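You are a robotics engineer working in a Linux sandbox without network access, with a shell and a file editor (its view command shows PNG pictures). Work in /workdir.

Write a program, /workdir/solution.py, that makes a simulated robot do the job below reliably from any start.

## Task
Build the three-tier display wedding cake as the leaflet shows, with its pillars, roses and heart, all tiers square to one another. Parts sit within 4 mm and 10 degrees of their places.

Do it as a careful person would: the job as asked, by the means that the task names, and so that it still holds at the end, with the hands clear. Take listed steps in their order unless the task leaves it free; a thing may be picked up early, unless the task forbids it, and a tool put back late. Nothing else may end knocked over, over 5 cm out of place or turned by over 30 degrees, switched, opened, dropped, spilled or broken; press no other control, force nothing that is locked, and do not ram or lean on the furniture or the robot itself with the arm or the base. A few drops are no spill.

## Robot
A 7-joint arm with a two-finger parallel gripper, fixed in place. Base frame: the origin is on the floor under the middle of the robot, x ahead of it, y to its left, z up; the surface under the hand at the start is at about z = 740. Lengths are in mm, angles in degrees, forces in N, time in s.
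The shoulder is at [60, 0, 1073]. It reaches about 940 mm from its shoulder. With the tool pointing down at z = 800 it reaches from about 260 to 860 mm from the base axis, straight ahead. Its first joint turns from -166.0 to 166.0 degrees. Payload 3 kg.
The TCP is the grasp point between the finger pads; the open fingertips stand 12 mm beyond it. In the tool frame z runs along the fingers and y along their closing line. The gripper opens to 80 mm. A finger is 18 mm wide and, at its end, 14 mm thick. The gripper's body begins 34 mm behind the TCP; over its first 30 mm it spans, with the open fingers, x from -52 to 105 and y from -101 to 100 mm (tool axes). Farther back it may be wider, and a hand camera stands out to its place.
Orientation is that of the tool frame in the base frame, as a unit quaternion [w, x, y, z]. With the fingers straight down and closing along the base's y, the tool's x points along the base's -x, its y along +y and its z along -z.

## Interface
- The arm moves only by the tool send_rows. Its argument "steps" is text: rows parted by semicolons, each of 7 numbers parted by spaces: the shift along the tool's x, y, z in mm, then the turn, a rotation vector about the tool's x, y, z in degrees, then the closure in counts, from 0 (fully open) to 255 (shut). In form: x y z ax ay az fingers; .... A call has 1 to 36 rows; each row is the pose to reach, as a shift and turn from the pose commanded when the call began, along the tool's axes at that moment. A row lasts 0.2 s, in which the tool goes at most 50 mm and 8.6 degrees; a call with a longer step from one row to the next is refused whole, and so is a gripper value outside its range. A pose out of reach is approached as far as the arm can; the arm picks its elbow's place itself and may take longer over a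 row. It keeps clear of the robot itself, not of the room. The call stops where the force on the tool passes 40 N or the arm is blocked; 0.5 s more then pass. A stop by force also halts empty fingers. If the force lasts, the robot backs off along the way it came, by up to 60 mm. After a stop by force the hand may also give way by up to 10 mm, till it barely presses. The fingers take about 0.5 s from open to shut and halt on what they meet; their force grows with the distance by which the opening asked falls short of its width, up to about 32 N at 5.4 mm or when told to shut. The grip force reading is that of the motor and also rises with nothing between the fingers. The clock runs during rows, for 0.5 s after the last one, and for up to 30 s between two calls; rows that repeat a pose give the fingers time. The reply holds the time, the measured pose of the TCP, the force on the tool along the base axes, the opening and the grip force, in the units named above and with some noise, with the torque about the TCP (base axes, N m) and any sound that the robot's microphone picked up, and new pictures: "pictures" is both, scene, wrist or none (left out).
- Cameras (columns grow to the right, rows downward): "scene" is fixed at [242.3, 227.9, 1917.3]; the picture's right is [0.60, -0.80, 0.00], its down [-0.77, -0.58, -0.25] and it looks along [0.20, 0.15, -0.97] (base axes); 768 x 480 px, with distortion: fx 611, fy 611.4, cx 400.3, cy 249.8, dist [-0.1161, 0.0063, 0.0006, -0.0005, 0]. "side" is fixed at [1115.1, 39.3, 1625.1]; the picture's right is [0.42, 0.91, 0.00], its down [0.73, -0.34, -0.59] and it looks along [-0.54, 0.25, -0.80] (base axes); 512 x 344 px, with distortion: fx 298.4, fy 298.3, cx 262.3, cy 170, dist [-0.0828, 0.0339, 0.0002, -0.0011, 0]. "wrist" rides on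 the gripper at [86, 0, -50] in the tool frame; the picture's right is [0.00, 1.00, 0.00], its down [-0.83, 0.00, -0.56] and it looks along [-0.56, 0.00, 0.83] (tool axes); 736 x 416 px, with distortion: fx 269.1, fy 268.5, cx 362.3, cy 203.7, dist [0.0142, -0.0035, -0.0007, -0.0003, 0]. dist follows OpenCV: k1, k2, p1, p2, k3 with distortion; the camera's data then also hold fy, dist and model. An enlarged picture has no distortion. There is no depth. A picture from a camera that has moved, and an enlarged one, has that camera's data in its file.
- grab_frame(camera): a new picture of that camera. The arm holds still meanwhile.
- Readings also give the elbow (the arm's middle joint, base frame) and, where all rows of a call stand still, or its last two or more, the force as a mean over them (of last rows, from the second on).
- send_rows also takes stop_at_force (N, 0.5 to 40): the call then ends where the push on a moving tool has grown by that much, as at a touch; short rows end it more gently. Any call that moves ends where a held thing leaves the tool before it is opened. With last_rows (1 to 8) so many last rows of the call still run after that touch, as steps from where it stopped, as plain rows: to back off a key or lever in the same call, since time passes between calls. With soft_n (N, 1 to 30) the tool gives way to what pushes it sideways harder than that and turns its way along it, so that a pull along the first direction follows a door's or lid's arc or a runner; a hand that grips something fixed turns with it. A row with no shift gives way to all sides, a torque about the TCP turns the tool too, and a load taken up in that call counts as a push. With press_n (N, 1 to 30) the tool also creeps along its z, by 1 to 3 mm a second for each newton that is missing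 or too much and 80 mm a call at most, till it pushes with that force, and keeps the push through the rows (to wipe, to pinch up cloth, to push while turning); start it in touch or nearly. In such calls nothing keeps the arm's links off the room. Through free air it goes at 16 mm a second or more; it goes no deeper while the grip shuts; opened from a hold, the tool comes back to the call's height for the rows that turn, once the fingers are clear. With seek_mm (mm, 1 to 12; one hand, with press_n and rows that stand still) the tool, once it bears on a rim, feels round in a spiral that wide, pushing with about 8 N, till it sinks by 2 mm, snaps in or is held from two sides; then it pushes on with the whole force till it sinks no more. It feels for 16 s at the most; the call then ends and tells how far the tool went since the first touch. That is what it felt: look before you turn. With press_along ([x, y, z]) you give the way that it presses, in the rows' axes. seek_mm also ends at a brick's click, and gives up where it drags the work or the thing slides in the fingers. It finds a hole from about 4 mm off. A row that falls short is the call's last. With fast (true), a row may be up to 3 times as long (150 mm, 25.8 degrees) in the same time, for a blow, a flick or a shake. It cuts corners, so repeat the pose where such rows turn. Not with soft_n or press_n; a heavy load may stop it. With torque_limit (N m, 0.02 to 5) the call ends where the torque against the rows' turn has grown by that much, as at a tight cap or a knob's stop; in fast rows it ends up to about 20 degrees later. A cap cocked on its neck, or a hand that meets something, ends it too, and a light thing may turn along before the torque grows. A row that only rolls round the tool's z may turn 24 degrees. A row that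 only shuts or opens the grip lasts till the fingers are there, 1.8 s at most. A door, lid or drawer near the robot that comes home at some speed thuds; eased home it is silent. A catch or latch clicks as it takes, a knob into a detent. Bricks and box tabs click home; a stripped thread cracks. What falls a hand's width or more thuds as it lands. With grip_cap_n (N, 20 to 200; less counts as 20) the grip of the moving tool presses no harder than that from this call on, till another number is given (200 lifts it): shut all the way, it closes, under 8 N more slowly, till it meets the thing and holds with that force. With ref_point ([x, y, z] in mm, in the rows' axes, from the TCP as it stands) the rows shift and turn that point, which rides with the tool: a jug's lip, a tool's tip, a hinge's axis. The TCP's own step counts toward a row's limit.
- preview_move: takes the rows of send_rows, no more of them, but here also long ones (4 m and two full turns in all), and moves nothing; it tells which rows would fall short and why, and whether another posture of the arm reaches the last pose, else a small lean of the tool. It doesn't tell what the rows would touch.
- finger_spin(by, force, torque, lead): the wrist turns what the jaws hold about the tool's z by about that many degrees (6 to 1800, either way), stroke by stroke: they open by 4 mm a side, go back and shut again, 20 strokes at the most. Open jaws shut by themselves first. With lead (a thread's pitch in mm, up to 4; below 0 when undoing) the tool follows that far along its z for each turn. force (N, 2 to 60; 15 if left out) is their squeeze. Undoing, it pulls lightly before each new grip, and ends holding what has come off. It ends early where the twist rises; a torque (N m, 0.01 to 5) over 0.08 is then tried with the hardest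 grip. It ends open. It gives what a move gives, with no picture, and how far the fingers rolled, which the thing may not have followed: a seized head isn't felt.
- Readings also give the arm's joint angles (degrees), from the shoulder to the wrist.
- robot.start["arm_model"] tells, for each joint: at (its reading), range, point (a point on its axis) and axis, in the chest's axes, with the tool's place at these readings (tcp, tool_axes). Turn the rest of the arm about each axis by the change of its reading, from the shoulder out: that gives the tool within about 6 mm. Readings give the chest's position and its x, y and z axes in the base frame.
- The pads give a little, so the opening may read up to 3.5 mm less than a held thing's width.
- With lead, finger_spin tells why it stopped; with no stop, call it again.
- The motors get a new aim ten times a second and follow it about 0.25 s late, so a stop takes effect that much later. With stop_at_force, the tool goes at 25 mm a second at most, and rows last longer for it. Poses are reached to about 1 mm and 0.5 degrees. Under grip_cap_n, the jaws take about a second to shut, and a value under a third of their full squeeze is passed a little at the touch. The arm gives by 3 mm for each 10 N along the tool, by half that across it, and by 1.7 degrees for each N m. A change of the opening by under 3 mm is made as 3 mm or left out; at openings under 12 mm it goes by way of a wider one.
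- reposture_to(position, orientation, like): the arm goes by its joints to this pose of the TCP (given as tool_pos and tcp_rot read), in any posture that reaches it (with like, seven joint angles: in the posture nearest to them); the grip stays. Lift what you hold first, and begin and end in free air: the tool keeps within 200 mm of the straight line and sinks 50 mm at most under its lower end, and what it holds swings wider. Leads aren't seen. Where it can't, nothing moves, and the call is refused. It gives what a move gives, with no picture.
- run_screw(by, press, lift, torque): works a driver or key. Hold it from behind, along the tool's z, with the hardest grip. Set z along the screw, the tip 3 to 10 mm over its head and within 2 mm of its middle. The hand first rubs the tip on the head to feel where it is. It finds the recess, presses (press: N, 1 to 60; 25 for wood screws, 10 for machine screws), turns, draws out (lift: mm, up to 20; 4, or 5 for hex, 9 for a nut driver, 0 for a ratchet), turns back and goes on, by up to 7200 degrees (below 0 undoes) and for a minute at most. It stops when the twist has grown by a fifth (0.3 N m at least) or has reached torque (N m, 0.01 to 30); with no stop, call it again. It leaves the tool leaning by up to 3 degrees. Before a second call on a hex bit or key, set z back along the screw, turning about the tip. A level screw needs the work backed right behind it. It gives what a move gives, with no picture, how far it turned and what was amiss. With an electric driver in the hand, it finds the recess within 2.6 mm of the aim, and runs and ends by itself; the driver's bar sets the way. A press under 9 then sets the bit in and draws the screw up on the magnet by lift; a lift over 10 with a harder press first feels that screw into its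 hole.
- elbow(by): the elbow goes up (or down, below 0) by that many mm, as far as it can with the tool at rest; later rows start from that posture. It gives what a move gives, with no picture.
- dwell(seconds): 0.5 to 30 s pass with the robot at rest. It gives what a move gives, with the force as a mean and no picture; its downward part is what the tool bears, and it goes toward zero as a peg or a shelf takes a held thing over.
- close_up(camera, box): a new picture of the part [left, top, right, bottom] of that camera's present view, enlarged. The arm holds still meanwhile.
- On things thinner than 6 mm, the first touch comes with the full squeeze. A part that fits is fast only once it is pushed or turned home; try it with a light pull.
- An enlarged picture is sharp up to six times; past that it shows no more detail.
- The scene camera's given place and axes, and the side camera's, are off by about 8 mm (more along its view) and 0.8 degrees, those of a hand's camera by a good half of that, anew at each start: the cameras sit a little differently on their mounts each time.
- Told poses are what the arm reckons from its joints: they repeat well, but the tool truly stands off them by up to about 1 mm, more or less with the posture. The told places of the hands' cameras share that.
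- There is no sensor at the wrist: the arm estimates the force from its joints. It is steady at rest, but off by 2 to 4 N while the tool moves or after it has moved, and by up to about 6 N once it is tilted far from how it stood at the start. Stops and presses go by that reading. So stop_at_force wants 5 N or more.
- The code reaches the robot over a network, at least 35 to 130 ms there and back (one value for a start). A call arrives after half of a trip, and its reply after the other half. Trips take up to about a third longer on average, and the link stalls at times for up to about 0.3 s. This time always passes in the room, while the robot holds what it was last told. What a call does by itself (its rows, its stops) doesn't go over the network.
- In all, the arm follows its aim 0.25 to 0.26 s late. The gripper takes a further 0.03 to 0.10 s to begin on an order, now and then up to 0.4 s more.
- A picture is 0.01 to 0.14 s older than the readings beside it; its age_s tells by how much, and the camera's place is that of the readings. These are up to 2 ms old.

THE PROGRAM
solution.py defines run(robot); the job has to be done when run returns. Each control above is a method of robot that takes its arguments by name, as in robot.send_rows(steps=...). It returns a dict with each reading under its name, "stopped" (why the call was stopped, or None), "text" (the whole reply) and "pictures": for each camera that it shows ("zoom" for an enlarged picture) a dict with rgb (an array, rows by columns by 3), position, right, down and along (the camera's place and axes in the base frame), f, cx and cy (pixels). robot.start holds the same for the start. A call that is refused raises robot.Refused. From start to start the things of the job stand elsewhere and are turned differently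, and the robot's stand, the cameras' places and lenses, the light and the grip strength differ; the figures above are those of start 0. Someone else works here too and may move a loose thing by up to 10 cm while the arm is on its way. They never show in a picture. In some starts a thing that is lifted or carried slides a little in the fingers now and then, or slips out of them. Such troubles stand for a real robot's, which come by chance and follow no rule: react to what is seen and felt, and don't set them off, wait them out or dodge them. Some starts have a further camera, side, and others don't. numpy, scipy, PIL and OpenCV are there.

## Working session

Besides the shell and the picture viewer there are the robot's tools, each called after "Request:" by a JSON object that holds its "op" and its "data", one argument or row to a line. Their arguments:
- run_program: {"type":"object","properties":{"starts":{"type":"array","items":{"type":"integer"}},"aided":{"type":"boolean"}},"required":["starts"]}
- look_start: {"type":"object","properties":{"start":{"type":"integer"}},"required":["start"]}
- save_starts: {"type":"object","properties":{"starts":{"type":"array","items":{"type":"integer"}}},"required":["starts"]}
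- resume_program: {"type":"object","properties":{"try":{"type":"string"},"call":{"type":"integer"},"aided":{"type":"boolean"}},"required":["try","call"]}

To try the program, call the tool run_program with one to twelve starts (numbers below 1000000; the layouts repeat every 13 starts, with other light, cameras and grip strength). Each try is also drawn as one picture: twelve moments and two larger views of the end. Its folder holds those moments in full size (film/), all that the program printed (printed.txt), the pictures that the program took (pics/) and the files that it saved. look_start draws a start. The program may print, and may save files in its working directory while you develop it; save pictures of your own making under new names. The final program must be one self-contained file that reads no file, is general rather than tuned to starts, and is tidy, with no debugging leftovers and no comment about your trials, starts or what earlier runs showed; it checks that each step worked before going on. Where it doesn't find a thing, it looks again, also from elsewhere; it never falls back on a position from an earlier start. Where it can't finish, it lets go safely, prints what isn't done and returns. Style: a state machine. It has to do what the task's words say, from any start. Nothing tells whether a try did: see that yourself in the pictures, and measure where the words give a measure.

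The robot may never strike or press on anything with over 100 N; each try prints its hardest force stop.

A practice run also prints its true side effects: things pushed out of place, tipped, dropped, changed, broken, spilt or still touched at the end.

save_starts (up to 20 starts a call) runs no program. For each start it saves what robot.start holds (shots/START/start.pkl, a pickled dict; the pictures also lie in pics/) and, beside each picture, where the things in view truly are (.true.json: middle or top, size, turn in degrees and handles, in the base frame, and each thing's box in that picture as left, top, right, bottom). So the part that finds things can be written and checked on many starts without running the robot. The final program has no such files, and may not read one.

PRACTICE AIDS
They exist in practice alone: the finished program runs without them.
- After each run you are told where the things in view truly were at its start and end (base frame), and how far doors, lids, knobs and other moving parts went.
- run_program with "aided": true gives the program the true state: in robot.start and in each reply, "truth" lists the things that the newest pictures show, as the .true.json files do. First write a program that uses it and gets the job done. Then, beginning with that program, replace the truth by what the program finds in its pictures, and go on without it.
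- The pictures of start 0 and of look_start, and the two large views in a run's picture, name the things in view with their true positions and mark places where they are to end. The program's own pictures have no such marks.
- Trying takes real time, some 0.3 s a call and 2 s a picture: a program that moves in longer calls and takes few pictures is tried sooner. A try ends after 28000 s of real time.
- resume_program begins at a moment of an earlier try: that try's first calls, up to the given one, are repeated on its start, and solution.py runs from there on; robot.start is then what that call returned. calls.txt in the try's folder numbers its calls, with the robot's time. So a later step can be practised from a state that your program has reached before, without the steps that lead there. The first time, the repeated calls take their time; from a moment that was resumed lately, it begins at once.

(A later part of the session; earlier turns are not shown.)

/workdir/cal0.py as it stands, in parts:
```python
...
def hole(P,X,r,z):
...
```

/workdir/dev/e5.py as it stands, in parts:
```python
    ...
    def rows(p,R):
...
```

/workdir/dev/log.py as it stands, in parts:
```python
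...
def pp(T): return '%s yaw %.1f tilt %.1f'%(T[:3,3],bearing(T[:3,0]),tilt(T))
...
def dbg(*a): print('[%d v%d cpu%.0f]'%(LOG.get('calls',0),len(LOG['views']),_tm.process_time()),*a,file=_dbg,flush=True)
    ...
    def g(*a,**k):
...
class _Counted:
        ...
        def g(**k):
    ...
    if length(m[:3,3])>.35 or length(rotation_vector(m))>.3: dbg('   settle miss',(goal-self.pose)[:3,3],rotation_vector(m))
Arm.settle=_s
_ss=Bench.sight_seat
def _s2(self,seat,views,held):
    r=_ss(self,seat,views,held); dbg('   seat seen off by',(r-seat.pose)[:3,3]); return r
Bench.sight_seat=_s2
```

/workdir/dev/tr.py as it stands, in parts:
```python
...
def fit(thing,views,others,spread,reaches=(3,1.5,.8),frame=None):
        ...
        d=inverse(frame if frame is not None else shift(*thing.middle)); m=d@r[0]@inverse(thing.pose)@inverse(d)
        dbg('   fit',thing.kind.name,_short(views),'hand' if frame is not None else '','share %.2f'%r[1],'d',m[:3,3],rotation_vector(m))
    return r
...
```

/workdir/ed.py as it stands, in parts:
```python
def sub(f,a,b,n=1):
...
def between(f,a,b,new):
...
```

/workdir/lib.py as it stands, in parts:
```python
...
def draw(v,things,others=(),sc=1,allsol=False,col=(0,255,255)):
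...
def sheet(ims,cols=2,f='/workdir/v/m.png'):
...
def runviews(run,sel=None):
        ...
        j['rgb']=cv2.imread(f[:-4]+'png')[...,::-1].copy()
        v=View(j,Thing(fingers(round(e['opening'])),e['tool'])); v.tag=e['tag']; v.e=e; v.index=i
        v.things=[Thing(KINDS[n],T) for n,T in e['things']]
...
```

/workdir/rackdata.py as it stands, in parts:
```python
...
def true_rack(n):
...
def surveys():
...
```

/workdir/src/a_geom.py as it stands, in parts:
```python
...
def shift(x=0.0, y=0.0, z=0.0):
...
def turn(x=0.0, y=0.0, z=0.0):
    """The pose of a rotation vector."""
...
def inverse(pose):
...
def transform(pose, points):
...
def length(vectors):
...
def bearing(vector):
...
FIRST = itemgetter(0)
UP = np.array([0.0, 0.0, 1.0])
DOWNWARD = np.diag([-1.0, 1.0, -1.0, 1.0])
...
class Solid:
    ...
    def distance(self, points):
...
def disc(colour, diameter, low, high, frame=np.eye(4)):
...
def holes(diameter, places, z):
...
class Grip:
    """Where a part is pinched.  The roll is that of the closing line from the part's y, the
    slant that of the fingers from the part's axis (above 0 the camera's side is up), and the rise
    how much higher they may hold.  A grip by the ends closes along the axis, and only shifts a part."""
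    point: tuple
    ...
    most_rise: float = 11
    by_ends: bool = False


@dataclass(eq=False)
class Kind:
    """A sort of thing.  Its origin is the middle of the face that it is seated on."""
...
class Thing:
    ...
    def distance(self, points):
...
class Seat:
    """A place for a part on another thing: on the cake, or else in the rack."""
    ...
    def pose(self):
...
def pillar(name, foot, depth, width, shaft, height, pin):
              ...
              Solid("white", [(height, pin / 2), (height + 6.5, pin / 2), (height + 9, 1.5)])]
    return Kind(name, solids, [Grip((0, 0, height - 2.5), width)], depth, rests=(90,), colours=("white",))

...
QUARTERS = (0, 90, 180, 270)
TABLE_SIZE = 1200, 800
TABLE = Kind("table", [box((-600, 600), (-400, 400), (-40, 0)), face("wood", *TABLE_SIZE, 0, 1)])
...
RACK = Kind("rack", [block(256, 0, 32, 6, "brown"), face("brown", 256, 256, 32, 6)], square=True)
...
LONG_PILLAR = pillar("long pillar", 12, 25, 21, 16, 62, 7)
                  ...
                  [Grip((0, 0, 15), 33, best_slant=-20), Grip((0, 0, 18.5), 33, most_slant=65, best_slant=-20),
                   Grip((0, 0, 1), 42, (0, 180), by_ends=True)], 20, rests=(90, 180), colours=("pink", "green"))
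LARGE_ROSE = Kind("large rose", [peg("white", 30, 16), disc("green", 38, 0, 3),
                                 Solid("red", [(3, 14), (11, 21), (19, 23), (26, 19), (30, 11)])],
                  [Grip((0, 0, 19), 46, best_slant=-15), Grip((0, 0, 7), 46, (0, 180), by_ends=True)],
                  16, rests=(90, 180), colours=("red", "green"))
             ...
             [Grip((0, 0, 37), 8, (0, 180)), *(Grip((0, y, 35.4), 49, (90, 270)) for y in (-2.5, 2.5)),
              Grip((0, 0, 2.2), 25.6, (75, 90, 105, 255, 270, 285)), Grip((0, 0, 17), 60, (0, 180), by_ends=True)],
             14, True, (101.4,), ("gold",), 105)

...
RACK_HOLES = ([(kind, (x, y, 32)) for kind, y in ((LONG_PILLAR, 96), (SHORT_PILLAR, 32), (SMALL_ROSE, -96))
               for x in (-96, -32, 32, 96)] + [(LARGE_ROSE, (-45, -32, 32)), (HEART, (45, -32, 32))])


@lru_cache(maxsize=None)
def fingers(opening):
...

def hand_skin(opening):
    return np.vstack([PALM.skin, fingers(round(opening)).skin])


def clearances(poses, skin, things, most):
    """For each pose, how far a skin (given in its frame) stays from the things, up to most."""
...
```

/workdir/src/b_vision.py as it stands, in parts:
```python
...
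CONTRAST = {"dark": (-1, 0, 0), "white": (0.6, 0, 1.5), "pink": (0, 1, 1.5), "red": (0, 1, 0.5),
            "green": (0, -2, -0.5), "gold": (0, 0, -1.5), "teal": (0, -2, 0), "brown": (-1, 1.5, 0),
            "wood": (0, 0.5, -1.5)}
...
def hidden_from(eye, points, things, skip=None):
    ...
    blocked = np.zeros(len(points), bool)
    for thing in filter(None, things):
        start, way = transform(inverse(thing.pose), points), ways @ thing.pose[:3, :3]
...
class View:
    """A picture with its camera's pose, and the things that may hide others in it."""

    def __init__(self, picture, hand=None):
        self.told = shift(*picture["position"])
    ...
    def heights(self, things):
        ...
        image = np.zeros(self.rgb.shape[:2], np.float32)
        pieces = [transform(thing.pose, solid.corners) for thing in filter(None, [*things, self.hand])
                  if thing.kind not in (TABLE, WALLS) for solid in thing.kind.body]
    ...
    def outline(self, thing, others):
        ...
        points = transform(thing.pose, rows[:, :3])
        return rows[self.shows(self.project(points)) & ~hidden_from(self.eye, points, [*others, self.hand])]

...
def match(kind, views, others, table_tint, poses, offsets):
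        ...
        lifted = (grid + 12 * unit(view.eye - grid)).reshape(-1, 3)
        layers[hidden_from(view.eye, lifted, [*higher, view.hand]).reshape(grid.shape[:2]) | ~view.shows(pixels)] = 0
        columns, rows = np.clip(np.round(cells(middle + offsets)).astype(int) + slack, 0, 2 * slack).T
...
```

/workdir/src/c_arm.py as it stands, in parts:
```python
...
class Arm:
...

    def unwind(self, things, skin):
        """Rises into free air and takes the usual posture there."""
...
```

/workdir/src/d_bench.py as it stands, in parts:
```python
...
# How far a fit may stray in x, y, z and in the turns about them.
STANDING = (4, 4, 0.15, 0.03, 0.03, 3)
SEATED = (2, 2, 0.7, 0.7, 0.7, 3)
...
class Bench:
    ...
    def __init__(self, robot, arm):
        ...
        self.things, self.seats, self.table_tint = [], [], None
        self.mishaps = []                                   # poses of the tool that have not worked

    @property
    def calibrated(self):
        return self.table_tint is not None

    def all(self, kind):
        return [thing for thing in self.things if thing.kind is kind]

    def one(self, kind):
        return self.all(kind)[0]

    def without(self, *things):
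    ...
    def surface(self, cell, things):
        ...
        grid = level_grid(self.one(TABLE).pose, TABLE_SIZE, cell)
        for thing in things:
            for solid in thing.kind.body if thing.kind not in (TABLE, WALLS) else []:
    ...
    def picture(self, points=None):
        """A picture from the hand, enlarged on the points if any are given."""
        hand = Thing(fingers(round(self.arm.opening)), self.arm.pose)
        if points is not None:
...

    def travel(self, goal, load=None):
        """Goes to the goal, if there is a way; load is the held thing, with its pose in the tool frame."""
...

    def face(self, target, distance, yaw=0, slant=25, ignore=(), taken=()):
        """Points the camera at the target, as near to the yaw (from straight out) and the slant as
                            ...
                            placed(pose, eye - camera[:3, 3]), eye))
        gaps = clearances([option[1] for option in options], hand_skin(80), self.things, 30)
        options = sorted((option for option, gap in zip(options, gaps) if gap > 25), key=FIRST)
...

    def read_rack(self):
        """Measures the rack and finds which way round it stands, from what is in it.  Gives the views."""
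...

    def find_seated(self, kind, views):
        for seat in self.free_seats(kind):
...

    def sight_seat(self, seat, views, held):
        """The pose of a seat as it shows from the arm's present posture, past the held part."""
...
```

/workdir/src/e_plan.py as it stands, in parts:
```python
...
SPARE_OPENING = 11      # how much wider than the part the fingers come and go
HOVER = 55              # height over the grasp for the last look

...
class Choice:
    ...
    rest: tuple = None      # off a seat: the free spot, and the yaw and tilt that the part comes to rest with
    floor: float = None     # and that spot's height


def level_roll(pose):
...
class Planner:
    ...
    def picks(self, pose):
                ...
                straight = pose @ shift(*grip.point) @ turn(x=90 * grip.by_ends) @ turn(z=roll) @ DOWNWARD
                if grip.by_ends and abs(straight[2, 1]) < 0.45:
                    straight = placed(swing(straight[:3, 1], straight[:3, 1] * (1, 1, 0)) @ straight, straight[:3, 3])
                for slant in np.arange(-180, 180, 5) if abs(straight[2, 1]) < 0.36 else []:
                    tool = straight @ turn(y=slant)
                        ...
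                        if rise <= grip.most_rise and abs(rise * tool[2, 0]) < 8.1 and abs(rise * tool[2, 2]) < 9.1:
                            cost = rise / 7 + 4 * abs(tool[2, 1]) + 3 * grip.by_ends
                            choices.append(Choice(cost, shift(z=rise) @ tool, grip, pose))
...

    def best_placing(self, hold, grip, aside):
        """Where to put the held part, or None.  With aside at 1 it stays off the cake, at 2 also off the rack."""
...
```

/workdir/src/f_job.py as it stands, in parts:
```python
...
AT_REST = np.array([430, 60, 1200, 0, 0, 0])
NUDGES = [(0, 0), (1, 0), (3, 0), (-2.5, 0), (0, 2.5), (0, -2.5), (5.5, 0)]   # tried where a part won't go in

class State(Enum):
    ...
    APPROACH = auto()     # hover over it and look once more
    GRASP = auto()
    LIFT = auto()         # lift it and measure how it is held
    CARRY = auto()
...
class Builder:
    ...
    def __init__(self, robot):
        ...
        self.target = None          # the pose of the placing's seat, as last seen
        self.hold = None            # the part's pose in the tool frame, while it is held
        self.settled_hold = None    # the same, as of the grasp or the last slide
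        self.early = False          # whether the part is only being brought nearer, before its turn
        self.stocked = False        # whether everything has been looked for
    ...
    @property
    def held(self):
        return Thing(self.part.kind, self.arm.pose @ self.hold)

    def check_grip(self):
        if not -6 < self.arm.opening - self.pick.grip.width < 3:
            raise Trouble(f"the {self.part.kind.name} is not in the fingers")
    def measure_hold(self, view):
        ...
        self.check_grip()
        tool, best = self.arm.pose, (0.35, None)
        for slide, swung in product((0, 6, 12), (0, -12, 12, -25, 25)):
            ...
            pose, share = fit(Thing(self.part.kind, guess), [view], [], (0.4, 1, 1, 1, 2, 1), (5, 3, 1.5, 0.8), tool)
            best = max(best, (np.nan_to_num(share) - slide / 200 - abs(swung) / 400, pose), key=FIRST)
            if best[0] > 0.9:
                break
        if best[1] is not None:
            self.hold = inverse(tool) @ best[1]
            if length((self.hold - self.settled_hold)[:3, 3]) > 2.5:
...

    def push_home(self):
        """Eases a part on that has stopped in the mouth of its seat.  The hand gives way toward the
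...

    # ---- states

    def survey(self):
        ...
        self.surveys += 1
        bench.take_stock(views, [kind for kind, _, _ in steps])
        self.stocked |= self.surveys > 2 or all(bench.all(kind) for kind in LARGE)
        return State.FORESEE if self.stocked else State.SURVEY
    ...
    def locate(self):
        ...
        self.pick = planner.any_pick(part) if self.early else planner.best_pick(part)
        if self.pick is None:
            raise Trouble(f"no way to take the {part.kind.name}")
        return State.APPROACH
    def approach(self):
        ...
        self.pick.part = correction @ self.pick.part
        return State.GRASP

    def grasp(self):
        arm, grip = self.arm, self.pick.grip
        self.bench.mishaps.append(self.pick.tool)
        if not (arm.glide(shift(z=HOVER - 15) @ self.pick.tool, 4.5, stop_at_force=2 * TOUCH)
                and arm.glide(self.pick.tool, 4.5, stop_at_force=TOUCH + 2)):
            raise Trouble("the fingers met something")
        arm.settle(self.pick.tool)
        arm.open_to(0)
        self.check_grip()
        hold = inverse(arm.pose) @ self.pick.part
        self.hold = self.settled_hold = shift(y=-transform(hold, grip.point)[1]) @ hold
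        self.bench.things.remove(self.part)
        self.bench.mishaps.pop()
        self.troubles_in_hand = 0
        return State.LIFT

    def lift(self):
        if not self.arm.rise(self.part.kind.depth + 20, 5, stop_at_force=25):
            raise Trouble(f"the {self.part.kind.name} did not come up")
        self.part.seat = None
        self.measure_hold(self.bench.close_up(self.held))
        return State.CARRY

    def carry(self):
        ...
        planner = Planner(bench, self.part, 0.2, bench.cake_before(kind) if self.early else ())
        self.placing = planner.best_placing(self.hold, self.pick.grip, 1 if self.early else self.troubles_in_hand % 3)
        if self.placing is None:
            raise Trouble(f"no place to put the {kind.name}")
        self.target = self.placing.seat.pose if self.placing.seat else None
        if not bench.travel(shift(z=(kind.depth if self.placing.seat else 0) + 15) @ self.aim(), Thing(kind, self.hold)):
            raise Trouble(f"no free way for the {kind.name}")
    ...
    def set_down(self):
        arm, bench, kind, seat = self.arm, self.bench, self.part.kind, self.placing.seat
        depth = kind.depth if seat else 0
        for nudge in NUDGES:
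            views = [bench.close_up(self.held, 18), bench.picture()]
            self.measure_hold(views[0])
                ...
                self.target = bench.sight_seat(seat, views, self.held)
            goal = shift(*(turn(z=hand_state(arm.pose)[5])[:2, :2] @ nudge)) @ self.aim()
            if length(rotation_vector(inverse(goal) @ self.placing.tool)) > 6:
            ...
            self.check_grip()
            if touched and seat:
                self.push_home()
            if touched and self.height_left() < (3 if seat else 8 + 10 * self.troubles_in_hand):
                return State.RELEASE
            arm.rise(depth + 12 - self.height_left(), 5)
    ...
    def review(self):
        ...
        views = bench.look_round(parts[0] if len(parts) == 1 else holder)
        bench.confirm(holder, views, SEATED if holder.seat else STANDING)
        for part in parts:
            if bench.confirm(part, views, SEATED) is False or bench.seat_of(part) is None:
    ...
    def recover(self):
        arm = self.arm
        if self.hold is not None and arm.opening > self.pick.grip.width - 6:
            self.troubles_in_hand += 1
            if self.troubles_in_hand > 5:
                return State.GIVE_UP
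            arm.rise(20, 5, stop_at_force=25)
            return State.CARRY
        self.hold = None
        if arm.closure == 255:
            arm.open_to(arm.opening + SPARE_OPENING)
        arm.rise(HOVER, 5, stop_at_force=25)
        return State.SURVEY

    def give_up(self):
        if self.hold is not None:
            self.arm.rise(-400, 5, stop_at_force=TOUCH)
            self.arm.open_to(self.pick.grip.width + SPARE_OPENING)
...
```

```bash
cd /workdir; cat > t.py <<'E'
from rackdata import *
for r,V,C,T,P in surveys():
    table=T[0].pose; out=r; O=[t for t in T if t.kind is not RACK and not t.kind.colours]
    for c in ((0,3,0),(0,6,0)):
        CONTRAST['brown']=c
        F=find_level(RACK,V,table,(1200,720),2.5,np.arange(-45,45,3))
        p,s=best_fit(RACK,F,V,O[:3],STANDING,(6,3,1.5))
        q,s2=fit(Thing(RACK,p),V+C,O,STANDING,(12,6,3,1.5))
        out+=' | %.2f %.2f:'%(F[0][0],F[1][0])+' '.join('%.1f/%.1f (%.2f)'%(length(x[:2,3]-P[:2,3]),bearing((inverse(P)@nearest_quarter(x,P))[:3,0]),y) for x,y in ((p,s),(q,s2)))
    print(out)
E
python3 t.py
```

```text
011_start0 | 0.49 0.37:1.0/0.4 (0.79) 0.7/0.4 (0.79) | 0.55 0.42:1.0/0.4 (0.79) 0.7/0.4 (0.81)
011_start1 | 0.41 0.32:1.0/-0.1 (0.70) 1.2/-0.0 (0.78) | 0.45 0.36:1.0/-0.0 (0.69) 1.1/-0.0 (0.78)
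011_start11 | 0.50 0.35:1.0/0.4 (0.77) 1.5/0.2 (0.80) | 0.55 0.39:1.1/0.3 (0.77) 1.6/0.2 (0.79)
011_start12 | 0.44 0.32:2.1/0.0 (0.75) 2.0/-0.0 (0.84) | 0.50 0.38:2.2/-0.1 (0.75) 2.0/-0.0 (0.86)
011_start2 | 0.50 0.32:0.8/-0.2 (0.72) 0.7/-0.2 (0.75) | 0.56 0.36:0.8/-0.2 (0.72) 0.7/-0.2 (0.75)
011_start4 | 0.49 0.33:1.1/-0.1 (0.79) 1.1/-0.0 (0.85) | 0.55 0.36:1.2/-0.1 (0.74) 1.0/-0.0 (0.86)
011_start5 | 0.51 0.33:0.3/-0.4 (0.70) 0.3/-0.4 (0.79) | 0.58 0.36:0.3/-0.4 (0.70) 0.4/-0.4 (0.81)
011_start6 | 0.52 0.37:2.1/0.2 (0.62) 2.1/0.2 (0.63) | 0.57 0.40:2.0/0.3 (0.62) 2.0/0.2 (0.65)
011_start7 | 0.53 0.38:0.3/0.2 (0.67) 0.8/0.1 (0.77) | 0.59 0.43:0.5/0.2 (0.64) 0.8/0.0 (0.77)
011_start8 | 0.50 0.33:1.0/0.4 (0.76) 1.2/0.4 (0.79) | 0.55 0.38:1.0/0.4 (0.74) 1.2/0.4 (0.78)
011_start9 | 0.48 0.33:2.8/0.4 (0.53) 3.3/0.3 (0.59) | 0.54 0.37:2.8/0.4 (0.53) 3.2/0.3 (0.60)
014_start26 | 0.48 0.34:1.8/0.6 (0.71) 1.1/0.6 (0.67) | 0.55 0.38:1.6/0.6 (0.72) 0.9/0.6 (0.69)
014_start27 | 0.41 0.31:0.1/0.1 (0.79) 0.2/0.1 (0.84) | 0.46 0.35:0.1/0.2 (0.79) 0.2/0.1 (0.87)
014_start28 | 0.45 0.30:2.0/0.7 (0.60) 1.7/0.7 (0.51) | 0.50 0.34:2.0/0.7 (0.60) 1.6/0.7 (0.54)
014_start30 | 0.50 0.34:2.1/-0.0 (0.58) 1.1/-0.2 (0.70) | 0.56 0.38:2.2/-0.1 (0.55) 1.1/-0.3 (0.73)
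014_start32 | 0.52 0.38:1.3/-0.1 (0.83) 1.0/-0.1 (0.79) | 0.58 0.42:1.4/0.0 (0.78) 1.0/-0.2 (0.81)
014_start38 | 0.46 0.31:1.9/0.3 (0.73) 1.3/0.4 (0.70) | 0.52 0.35:1.8/0.3 (0.73) 1.2/0.4 (0.71)
015_start45 | 0.54 0.39:1.3/-0.1 (0.83) 1.1/-0.0 (0.79) | 0.61 0.44:1.0/-0.0 (0.82) 1.0/-0.0 (0.81)
015_start46 | 0.50 0.35:0.9/0.0 (0.82) 0.7/-0.1 (0.84) | 0.56 0.39:0.9/0.1 (0.82) 0.7/-0.1 (0.85)
015_start47 | 0.47 0.32:2.5/0.6 (0.54) 1.1/0.8 (0.56) | 0.53 0.36:2.5/0.6 (0.53) 1.0/0.8 (0.56)
015_start48 | 0.52 0.35:2.4/0.2 (0.60) 1.9/0.2 (0.56) | 0.58 0.39:2.3/0.2 (0.60) 1.8/0.2 (0.58)
015_start49 | 0.51 0.31:0.9/0.5 (0.66) 0.2/0.4 (0.75) | 0.56 0.35:1.0/0.5 (0.65) 0.4/0.4 (0.80)
015_start50 | 0.48 0.36:0.7/0.4 (0.77) 0.7/0.4 (0.84) | 0.54 0.39:0.7/0.3 (0.76) 0.6/0.4 (0.86)
```

```bash
cd /workdir; sed -i 's/"brown": (-1, 1.5, 0),/"brown": (0, 5, 0),/' src/b_vision.py; cat > t.py <<'E'
from rackdata import *
V,L=runviews('014_start26',lambda e:e['tag']=='survey'); C=[v for v in V if v.index>190][-3:]; print([v.index for v in C])
rack=[t for t in C[-1].things if t.kind is RACK][0]; print(pp(rack.pose),pp(true_rack(0)))
rack.pose=nearest_quarter(fit(rack,C,[],STANDING)[0],true_rack(0))
for kind,pt in RACK_HOLES:
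    res=[]
    for dia in np.arange(7,37,.5):
        K=Kind('h',holes(dia,[(0,0)],0)); t=Thing(K,rack.pose@shift(*pt))
        p,s=fit(t,C,[],(2,2,.1,.01,.01,.01),(3,1.5,.8,.5)); res.append((np.nan_to_num(s),dia,(inverse(t.pose)@p)[:2,3]))
    good=[r for r in res if r[0]>=max(x[0] for x in res)-.02]
    print(kind.name,pt,'%.2f'%good[0][0],[float(g[1]) for g in good],good[len(good)//2][2])
sheet([draw(v,[rack]) for v in C[:2]],2)
E
python3 t.py
```

```text
[193, 194, 195]
[253.78 579.41 738.43] yaw -43.10 tilt 0.03 [254.14 578.63 740.  ] yaw -43.73 tilt 0.00
long pillar (-96, 96, 32) 1.00 [10.5, 11.0, 11.5, 12.0, 12.5, 13.0] [0.03 0.78]
long pillar (-32, 96, 32) 1.00 [11.5, 12.0, 12.5, 13.0] [-0.14  0.37]
long pillar (32, 96, 32) 1.00 [12.0, 12.5] [0.01 0.51]
long pillar (96, 96, 32) 1.00 [12.5, 13.0] [0.24 0.42]
short pillar (-96, 32, 32) 1.00 [9.5, 10.0] [-0.57  0.25]
short pillar (-32, 32, 32) 1.00 [10.0, 10.5] [-0.2   0.14]
short pillar (32, 32, 32) 1.00 [10.0, 10.5] [0.09 0.12]
short pillar (96, 32, 32) 1.00 [10.5] [0.25 0.09]
small rose (-96, -96, 32) 0.81 [7.0, 7.5, 8.5] [-1.01 -0.8 ]
small rose (-32, -96, 32) 0.91 [7.0] [-0.22 -0.62]
small rose (32, -96, 32) 0.93 [7.5] [-0.   -0.72]
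small rose (96, -96, 32) 1.00 [7.5] [ 0.3  -0.69]
large rose (-45, -32, 32) 1.00 [30.0, 30.5] [-0.33 -0.22]
heart (45, -32, 32) 0.77 [24.5, 25.0, 25.5] [ 0.56 -0.45]
```

View /workdir/v/m.png

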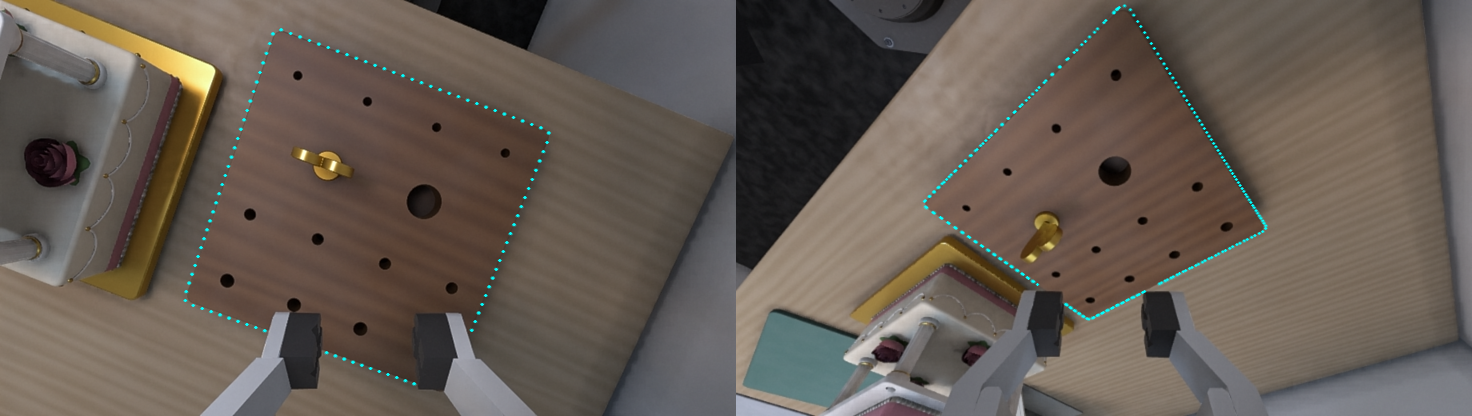

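```bash
cd /workdir; cat > solution.py <<'E'
import numpy as np
from scipy.spatial.transform import Rotation
def run(robot):
    s=robot.start; w,x,y,z=s['tcp_rot']; R=Rotation.from_quat([x,y,z,w]).as_matrix()
    down=R.T@[0,0,-1.]
    print(s['tool_pos'],s['tcp_rot'],list(s.keys()))
    robot.close_up(camera='wrist',box=[190,100,540,300])
    r=robot.send_rows(steps=';'.join(['0 0 0 0 0 0 255']*3),press_n=10,seek_mm=7,press_along=[round(float(v),3) for v in down])
    print(r['text'][:900])
    robot.close_up(camera='wrist',box=[190,100,540,300])
E
```

```text
(no output)
```

Request:
{"op": "resume_program", "data": {
  "try": "015_start47",
  "call": 195
}}

```text
start 47: the program ran to its end; ended at 390 s after 3 calls; force stops 0; side effects: wc rose is still touched; picture: runs/016_start47/film.png
truly, at the start (base frame, mm): bottom tier middle [403.0, 331.0, 777.0], turned -41.0 degrees; small sugar rose middle [1.0, 631.0, 757.0], turned -126.0 degrees; long pillar middle [198.0, 652.0, 795.0], turned -45.0 degrees; short pillar middle [153.0, 607.0, 790.0], turned -45.0 degrees; small sugar rose middle [107.0, 471.0, 773.0], turned -45.0 degrees; long pillar middle [243.0, 607.0, 795.0], turned -45.0 degrees; short pillar middle [198.0, 561.0, 790.0], turned -45.0 degrees; small sugar rose middle [153.0, 426.0, 773.0], turned -45.0 degrees; long pillar middle [289.0, 561.0, 795.0], turned -45.0 degrees; short pillar middle [243.0, 516.0, 790.0], turned -45.0 degrees; small sugar rose middle [139.0, 310.0, 761.0], turned -28.0 degrees; long pillar middle [334.0, 516.0, 795.0], turned -45.0 degrees; short pillar middle [288.0, 471.0, 790.0], turned -45.0 degrees; large separator plate middle [752.0, 72.0, 763.0], turned -50.0 degrees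; middle tier middle [516.0, 96.0, 773.0], turned -50.0 degrees; large sugar rose middle [144.0, 525.0, 779.0], turned -45.0 degrees
truly, at the end (base frame, mm): bottom tier middle [404.0, 331.0, 777.0], turned -41.0 degrees; small sugar rose middle [357.0, 279.0, 824.0], turned -100.0 degrees; long pillar middle [198.0, 652.0, 795.0], turned -45.0 degrees; short pillar middle [153.0, 606.0, 790.0], turned -45.0 degrees; small sugar rose middle [349.0, 379.0, 815.0], turned -51.0 degrees; long pillar middle [243.0, 606.0, 795.0], turned -45.0 degrees; short pillar middle [198.0, 561.0, 790.0], turned -45.0 degrees; small sugar rose middle [457.0, 283.0, 815.0], turned -88.0 degrees; long pillar middle [289.0, 561.0, 795.0], turned -45.0 degrees; short pillar middle [244.0, 516.0, 790.0], turned -45.0 degrees; small sugar rose middle [542.0, -104.0, 756.0], turned -53.0 degrees; long pillar middle [334.0, 516.0, 795.0], turned -45.0 degrees; short pillar middle [289.0, 471.0, 790.0], turned -45.0 degrees; large separator plate middle [752.0, 72.0, 763.0], turned -50.0 degrees; middle tier middle [516.0, 96.0, 773.0], turned -50.0 degrees; large sugar rose middle [144.0, 525.0, 779.0], turned -45.0 degrees
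[355.0, 273.7, 853.2] [0.328, -0.493, 0.78, 0.201] ['stopped', 'text', 'time', 'tool_pos', 'tcp_rot', 'ft_force', 'ft_torque', 'gripper_width', 'finger_force', 'joint angles', 'elbow', "joints allow a turn about the tool's z of", 'chest position', 'chest axes', 'stopped in row 5', 'pictures', 'arm_model']
time: 389.4
tool_pos: [357.1, 277.8, 838.8]
tcp_rot: [0.333, -0.489, 0.778, 0.209]
ft_force: [-0.6, -2.3, 1.5]
mean force: [0.25, -0.52, 7.79]
ft_torque: [0.11, -0.01, 0.17]
gripper_width: 31.4
finger_force: 17.8
joint angles: [61.3, 5.6, -19.8, 156.1, 144.2, 30.8, -162.8]
elbow: [136.0, 81.2, 1380.0]
joints allow a turn about the tool's z of: [280.0, -40.0]
the tool went since the first touch: [1.9, 3.9, -14.3]
chest position: [0.1, -0.1, 1073.0]
chest axes: [[1.0, 0.0, 0.0], [0.0, 1.0, 0.0], [0.0, 0.0, 1.0]]
stopped in row 3: it sank and bears again, or is held from two sides; the commanded pose is now the measured one
```

```bash
cd /workdir; grep -h -A12 "== review" runs/01[45]*/debug.txt | grep -E "confirm , <(bottom|middle|large plate|small plate|top)" | awk '{print $NF}' | sort | uniq -c; cat > t2.py <<'E'
from ed import *
f='a_geom.py'
sub(f,'''    how much higher they may hold.  A grip by the ends closes along the axis, and only shifts a part."""''','''    how much higher they may hold.  A grip by the ends closes along the axis."""''')
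sub(f,"    by_ends: bool = False\n","    by_ends: bool = False\n    cost: float = 0\n")
sub(f,"Grip((0, 0, 1), 42, (0, 180), by_ends=True)], 20,","Grip((0, 0, 1), 42, (0, 180), by_ends=True, cost=3), Grip((0, 0, -12), 7, most_rise=6, cost=3)],\n                  20,")
sub(f,"Grip((0, 0, 7), 46, (0, 180), by_ends=True)]","Grip((0, 0, 7), 46, (0, 180), by_ends=True, cost=3),\n                   Grip((0, 0, -10), 30, most_rise=6, cost=3)]")
sub(f,"(75, 90, 105, 255, 270, 285)), Grip((0, 0, 17), 60, (0, 180), by_ends=True)]","(75, 90, 105, 255, 270, 285)),\n              Grip((0, 0, 17), 60, (0, 180), by_ends=True, cost=3)]")
sub(f,"    return Kind(name, solids, [Grip((0, 0, height - 2.5), width)], depth, rests=(90,), colours=(\"white\",))",
"    return Kind(name, solids, [Grip((0, 0, height - 2.5), width), Grip((0, 0, height / 2 - 5), shaft, cost=3)],\n                depth, rests=(90,), colours=(\"white\",))")
sub(f,'''(HEART, (45, -32, 32))])
''','''(HEART, (45, -32, 32))])
PILLAR_CAPS = Kind("pillar caps", [disc("white", 2 * cap.rim[0], *cap.z, shift(*point)) for kind, point in RACK_HOLES
                                   if kind in (LONG_PILLAR, SHORT_PILLAR) for cap in kind.solids[-2:-1]])
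''')
sub(f,'''def hand_skin(opening):
    return np.vstack([PALM.skin, fingers(round(opening)).skin])


''','')
f='b_vision.py'
sub(f,'''"""A picture with its camera's pose, and the things that may hide others in it."""''','''"""A picture with its camera's pose.  The hand lists the fingers and what they hold."""''')
sub(f,"picture, hand=None):","picture, hand=()):")
sub(f,"for thing in filter(None, things):","for thing in things:")
sub(f,"for thing in filter(None, [*things, self.hand])","for thing in [*things, *self.hand]")
sub(f,'''        return rows[self.shows(self.project(points)) & ~hidden_from(self.eye, points, [*others, self.hand])]''','''        others = [*others, *(one for one in self.hand if one.kind is not thing.kind)]
        return rows[self.shows(self.project(points)) & ~hidden_from(self.eye, points, others)]''')
sub(f,"[*higher, view.hand]","[*higher, *view.hand]")
f='c_arm.py'
sub(f,"    def unwind(",'''    def seek(self):
        """Presses down, feeling round for a hole."""
        self.follow([self.pose] * 3, press_n=10, seek_mm=6, press_along=(-UP @ self.pose[:3, :3]).round(3).tolist())

    def unwind(''')
f='d_bench.py'
sub(f,"STANDING = (4, 4, 0.15, 0.03, 0.03, 3)","STANDING = (4, 4, 0.02, 0.005, 0.005, 3)")
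sub(f,"        self.mishaps = []  ","        self.load = None                                    # the held thing, with its pose in the tool frame\n        self.mishaps = []  ")
sub(f,"    def all(self, kind):",'''    @property
    def held(self):
        return Thing(self.load.kind, self.arm.pose @ self.load.pose)

    @property
    def hand_skin(self):
        load = [transform(self.load.pose, self.load.kind.skin)] if self.load else []
        return np.vstack([PALM.skin, fingers(round(self.arm.opening)).skin, *load])

    def all(self, kind):''')
sub(f,"hand = Thing(fingers(round(self.arm.opening)), self.arm.pose)","hand = [Thing(fingers(round(self.arm.opening)), self.arm.pose)] + ([self.held] if self.load else [])")
between(f,"    def travel(self, goal, load","    def face(",'''    def travel(self, goal):
        return self.arm.travel(goal, self.things, self.hand_skin)

''')
sub(f,"hand_skin(80), self.things, 30)","self.hand_skin, self.things, 30)")
between(f,"    def read_rack(","    def find_seated",'''    def read_rack(self, rack, views):
        """Measures the rack by the pillars in it, which also tell which way round it stands."""
        fits = [fit(Thing(PILLAR_CAPS, rack.pose @ turn(z=yaw)), views, [], STANDING, (6, 3, 1.5)) for yaw in QUARTERS]
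        rack.pose, share = max(fits, key=lambda found: np.nan_to_num(found[1]))
        if not share > 0.45:
            self.things.remove(rack)
            raise Trouble("the pillars were not seen in the rack")
        self.seats += [Seat(kind, rack, point) for kind, point in RACK_HOLES]

''')
between(f,"    def sight_seat(",None,'''    def sight_seat(self, seat, views):
        """The pose of a seat as it shows from the arm's present posture."""
        holder = seat.holder
        if not seat.on_cake:
            holder = Thing(Kind("hole", holes(2 * seat.kind.solids[0].rim.max() + 0.6, [(0, 0)], 0)), seat.pose)
        pose, share = fit(holder, views, self.without(seat.holder), (0.7, 0.7, 0.5, 0.1, 0.1, 0.3))
        if share < 0.2 and seat.kind.colours:
            raise Trouble(f"the {seat.holder.kind.name} has moved")
        return pose @ inverse(holder.pose) @ seat.pose if share > 0.5 else seat.pose

    def check_large(self, views):
        """Checks the large things in the views, and looks for those that are not where they were."""
        for kind in LARGE:
            known = self.all(kind)
            if known and (known[0].seat or self.sight(known[0], views, IN_PLACE)[0] is not False):
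                continue
            if not (self.load and self.load.kind is kind or self.find_large(kind, views)) and kind.grips:
                self.things = self.without(*known)
        for kind, holder, points in STEPS:
            for thing in self.all(holder):
                if not any(seat.kind is kind and seat.holder is thing for seat in self.seats):
                    self.seats = [seat for seat in self.seats if seat.kind is not kind or not seat.on_cake]
                    self.seats += [Seat(kind, thing, point) for point in points]

    def check_small(self, views, steps):
        """Checks the small parts of these steps, and looks for those that are missing."""
        if not self.all(RACK):
            raise Trouble("the rack was not found")
        views = views + self.look_round(self.one(RACK))
        if all(seat.on_cake for seat in self.seats):
            self.read_rack(self.one(RACK), views)
        small = [(kind, len(points)) for kind, _, points in steps if kind.colours]
        for kind, count in small:
            self.things = self.without(*[thing for thing in self.all(kind)
                                         if not thing.built_in and self.sight(thing, views, SEATED)[0] is False])
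            if len(self.all(kind)) < count:
                self.find_seated(kind, views)
        for kind, count in small:
            for spot in self.spots(kind, views)[:count + 3] if len(self.all(kind)) < count else []:
                if len(self.all(kind)) < count and all(thing.distance(spot[None])[0] > 5 for thing in self.all(kind)):
                    self.inspect(kind, spot)
''')
f='e_plan.py'
sub(f,"    floor: float = None     # and that spot's height\n","    floor: float = None     # and that spot's height\n    drag: np.ndarray = None  # instead of a grasp: how far the fingertips drag the part\n")
sub(f,"abs(straight[2, 1]) < 0.45:","abs(straight[2, 1]) < 0.34:")
sub(f,"if abs(straight[2, 1]) < 0.36 else []","if abs(straight[2, 1]) < 0.34 else []")
sub(f,"+ 3 * grip.by_ends","+ grip.cost")
sub(f,"    def best_placing(",'''    def best_drag(self, thing):
        """A way to press on the part's top and drag it toward more room; or None."""
        corners, table, grip = thing.corners, self.bench.one(TABLE).pose, Grip((0, 0, 0), 0)
        top = corners[corners[:, 2] > corners[:, 2].max() - 0.5].mean(0)
        walls = [other for other in self.others if other.corners[:, 2].max() > corners[:, 2].min() + 5]
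        ways = np.array([turn(z=yaw)[:3, 0] for yaw in range(0, 360, 20)])
        ends = thing.middle + DRAG * ways
        rooms = np.minimum(np.min([wall.distance(ends) for wall in walls], 0),
                           (np.array(TABLE_SIZE) / 2 - abs(transform(inverse(table), ends)[:, :2])).min(1))
        choices = []
        for way, room, end in zip(ways, rooms, ends):
            cost = max(length(end[:2]) - 750, 0) / 8 - min(room, 70) / 5
            for yaw, lean in product(range(0, 360, 45), (0, 20)):
                tool = turn(*np.cross(UP, way) * lean) @ turn(z=bearing(way) + yaw) @ DOWNWARD @ shift(z=-12)
                choices.append(Choice(cost, shift(*top) @ tool, grip, thing.pose, drag=DRAG * way))
        return next((choice for choice in self.rank(choices, grip) if self.strain(choice.tool) < np.inf
                     and self.rank([Choice(0, shift(*choice.drag) @ choice.tool)], grip)), None)

    def best_placing(''')
sub(f,"HOVER = 55 ","DRAG = 30               # how far a part is dragged that can't be grasped where it lies\nHOVER = 55 ")
f='f_job.py'
sub(f,"NUDGES = [(0, 0), (1, 0), (3, 0), (-2.5, 0), (0, 2.5), (0, -2.5), (5.5, 0)]   # tried where a part won't go in","NUDGES = (0, 0, 4, -4)  # shifts along the camera's line of sight, tried in turn where a part won't go in")
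sub(f,"    GRASP = auto()\n","    DRAG = auto()         # drag it out of a corner\n    GRASP = auto()\n")
sub(f,'''        self.hold = None            # the part's pose in the tool frame, while it is held
        self.settled_hold = None    # the same, as of the grasp or the last slide
''','''        self.settled_hold = None    # the part's pose in the tool frame, as of the grasp or the last slide
''')
sub(f,'''    def held(self):
        return Thing(self.part.kind, self.arm.pose @ self.hold)
''','''    def hold(self):
        return self.bench.load.pose
''')
sub(f,"self.held","self.bench.held",0)
sub(f,"- slide / 200 - abs(swung) / 400, pose), key=FIRST)\n            if best[0] > 0.9:","- slide / 150 - abs(swung) / 80, pose), key=FIRST)\n            if best[0] > 0.8:")
sub(f,"tool, best = self.arm.pose, (0.35, None)","tool, best = self.arm.pose, (0.3, None)")
sub(f,"            self.hold = inverse(tool) @ best[1]","            self.bench.load.pose = inverse(tool) @ best[1]")
between(f,"    def push_home(","    # ---- states","")
sub(f,'''        bench.take_stock(views, [kind for kind, _, _ in steps])
''','''        bench.check_large(views)
        if bench.load:
            return State.CARRY
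        if any(kind.colours for kind, _, _ in steps):
            bench.check_small(views, steps)
''')
sub(f,'''        if self.pick is None:
            raise Trouble(f"no way''','''        mishaps = sum(length(pose[:3, 3] - part.middle) < 35 for pose in bench.mishaps)
        if not part.seat and (self.pick is None or mishaps % 3 == 2):
            self.pick = planner.best_drag(part) or self.pick
        if self.pick is None:
            raise Trouble(f"no way''')
between(f,"        return State.GRASP\n","        arm.settle(self.pick.tool)",'''        bench.mishaps.append(self.pick.tool)
        if not self.arm.glide(shift(z=HOVER - 15) @ self.pick.tool, 4.5, stop_at_force=2 * TOUCH):
            raise Trouble("the fingers met something")
        return State.GRASP if self.pick.drag is None else State.DRAG

    def drag(self):
        arm = self.arm
        arm.glide(shift(z=-6) @ self.pick.tool, 2, stop_at_force=TOUCH)
        arm.rise(-1.5)
        arm.glide(shift(*self.pick.drag) @ arm.pose, 4, stop_at_force=3 * TOUCH)
        arm.rise(HOVER, 5, stop_at_force=2 * TOUCH)
        self.part.pose = shift(*0.6 * self.pick.drag) @ self.part.pose
        if self.failures[self.part] > 6:
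            raise Trouble(f"the {self.part.kind.name} could not be freed")
        return State.LOCATE

    def grasp(self):
        arm, grip = self.arm, self.pick.grip
        if not arm.glide(self.pick.tool, 4.5, stop_at_force=TOUCH + 2):
            raise Trouble("the fingers met something")
''')
sub(f,'''        self.hold = self.settled_hold = shift(y=-transform(hold, grip.point)[1]) @ hold
''','''        self.settled_hold = shift(y=-transform(hold, grip.point)[1]) @ hold
        self.bench.load = Thing(self.part.kind, self.settled_hold)
''')
sub(f,'''        self.placing = planner.best_placing(self.hold, self.pick.grip, 1 if self.early else self.troubles_in_hand % 3)
''','''        aside = 1 if self.early else (0, 0, 1, 2)[self.troubles_in_hand % 4]
        self.placing = planner.best_placing(self.hold, self.pick.grip, aside)
''')
sub(f," @ self.aim(), Thing(kind, self.hold)):"," @ self.aim()):")
sub(f,"bench.sight_seat(seat, views, self.bench.held)","bench.sight_seat(seat, views)")
sub(f,"bench.close_up(self.bench.held, 18)","bench.close_up(bench.held, 18)")
sub(f,"goal = shift(*(turn(z=hand_state(arm.pose)[5])[:2, :2] @ nudge)) @ self.aim()","goal = shift(*nudge * turn(z=hand_state(arm.pose)[5])[:3, 0]) @ self.aim()")
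sub(f,'''            if touched and seat:
                self.push_home()
            if touched and self.height_left() < (3 if seat else 8 + 10 * self.troubles_in_hand):
''','''            if touched and seat and 2.5 < self.height_left() < depth + 3:
                arm.seek()
                self.check_grip()
            if touched and self.height_left() < slack:
''')
sub(f,'''        depth = kind.depth if seat else 0
''','''        depth = kind.depth if seat else 0
        slack = 8 + 10 * self.troubles_in_hand if not seat else depth - 9 if kind.colours else 3
''')
sub(f,"        self.hold = None\n        self.bench.things.append(part)","        self.bench.load = None\n        self.bench.things.append(part)")
sub(f,'''        bench.confirm(holder, views, SEATED if holder.seat else STANDING)
''','''        if bench.confirm(holder, views, SEATED if holder.seat else STANDING) is False and not holder.seat:
            raise Trouble(f"the {holder.kind.name} has moved")
''')
sub(f,'''        if self.hold is not None and arm.opening > self.pick.grip.width - 6:
            self.troubles_in_hand += 1
            if self.troubles_in_hand > 5:
                return State.GIVE_UP
            arm.rise(20, 5, stop_at_force=25)
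            return State.CARRY
        self.hold = None
        if arm.closure == 255:
            arm.open_to(arm.opening + SPARE_OPENING)
        arm.rise(HOVER, 5, stop_at_force=25)
        return State.SURVEY
''','''        if self.bench.load and arm.opening > self.pick.grip.width - 5:
            self.troubles_in_hand += 1
        else:
            self.bench.load, self.troubles_in_hand = None, 0
            if arm.closure == 255:
                arm.open_to(arm.opening + SPARE_OPENING)
        arm.rise(HOVER, 5, stop_at_force=25)
        return State.SURVEY if self.troubles_in_hand < 8 else State.GIVE_UP
''')
sub(f,"        if self.hold is not None:\n","        if self.bench.load:\n")
sub(f,"if not -6 < self.arm.opening","if not -5 < self.arm.opening")
sub('dev/log.py',"def _s2(self,seat,views,held):\n    r=_ss(self,seat,views,held)","def _s2(self,seat,views):\n    r=_ss(self,seat,views)")
sub('dev/log.py',"Arm.settle=_s\n","_sk=Arm.seek\ndef _s3(self):\n    p=self.pose; _sk(self); dbg('   seek',(self.pose-p)[:3,3])\nArm.seek=_s3\n")
sub('dev/log.py',"dbg('   fit',","(frame is None or r[1]>.6) and dbg('   fit',")
sub('lib.py',"v=View(j,Thing(fingers(round(e['opening'])),e['tool']))","v=View(j,[Thing(fingers(round(e['opening'])),e['tool'])])")
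E
python3 t2.py; ./mk.sh log tr; rm -f debug.txt; grep -h "opening" runs/01[345]*/debug.txt | awk '{print $5}' | sort -n | uniq -c | awk '{printf "%s:%s ",$2,$1}'; cat > t.py <<'E'
from rackdata import *
for r,V,C,T,P in list(surveys())[::2]:
    table=T[0].pose; out=r; O=[t for t in T if t.kind is not RACK and not t.kind.colours]
    F=find_level(RACK,V,table,(1200,720),2.5,np.arange(-45,45,3))
    p,s=best_fit(RACK,F,V,O[:3],STANDING,(6,3,1.5))
    fits=[fit(Thing(PILLAR_CAPS,p@turn(z=y)),V+C,[],STANDING,(6,3,1.5)) for y in QUARTERS]
    q,s2=max(fits,key=lambda f:np.nan_to_num(f[1])); H=np.array([x for k,x in RACK_HOLES])
    print(r,'%.2f'%s,np.array([f[1] for f in fits]),(inverse(P)@q)[:3,3],'%.2f'%bearing((inverse(P)@q)[:3,0]),(inverse(q)@p)[:2,3],'%.2f'%bearing((inverse(q)@nearest_quarter(p,q))[:3,0]))
E
python3 t.py
```

```text
    120 True
15.3:3 15.4:2 15.5:1 15.7:1 16.0:2 17.7:1 17.8:11 17.9:10 18.0:11 18.1:7 19.6:2 19.7:6 19.8:5 19.9:16 20.0:8 20.1:3 25.1:1 29.5:2 29.6:1 29.7:3 29.8:2 29.9:1 30.0:2 31.0:1 31.1:1 31.3:11 31.4:27 31.5:15 31.6:4 31.7:5 31.8:5 31.9:7 32.0:5 32.1:5 32.2:8 32.3:1 32.4:1 41.8:1 42.0:1 44.1:8 44.2:4 44.5:1 44.7:1 45.1:3 45.2:1 45.3:1 45.4:1 47.7:2 47.9:4 48.1:2 56.0:6 56.1:5 Traceback (most recent call last):
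  File "/workdir/t2.py", line 234, in <module>
    sub('dev/log.py',"dbg('   fit',","(frame is None or r[1]>.6) and dbg('   fit',")
    ~~~^^^^^^^^^^^^^^^^^^^^^^^^^^^^^^^^^^^^^^^^^^^^^^^^^^^^^^^^^^^^^^^^^^^^^^^^^^^^^
  File "/workdir/ed.py", line 3, in sub
    s=open(f).read(); assert s.count(a)>=1,(f,a); open(f,'w').write(s.replace(a,b) if n==0 else s.replace(a,b,n))
                             ^^^^^^^^^^^^^
AssertionError: ('dev/log.py', "dbg('   fit',")
Traceback (most recent call last):
  File "/workdir/t.py", line 4, in <module>
    F=find_level(RACK,V,table,(1200,720),2.5,np.arange(-45,45,3))
  File "<string>", line 567, in find_level
  File "<string>", line 466, in flatten
  File "<string>", line 456, in heights
TypeError: Value after * must be an iterable, not Thing
```

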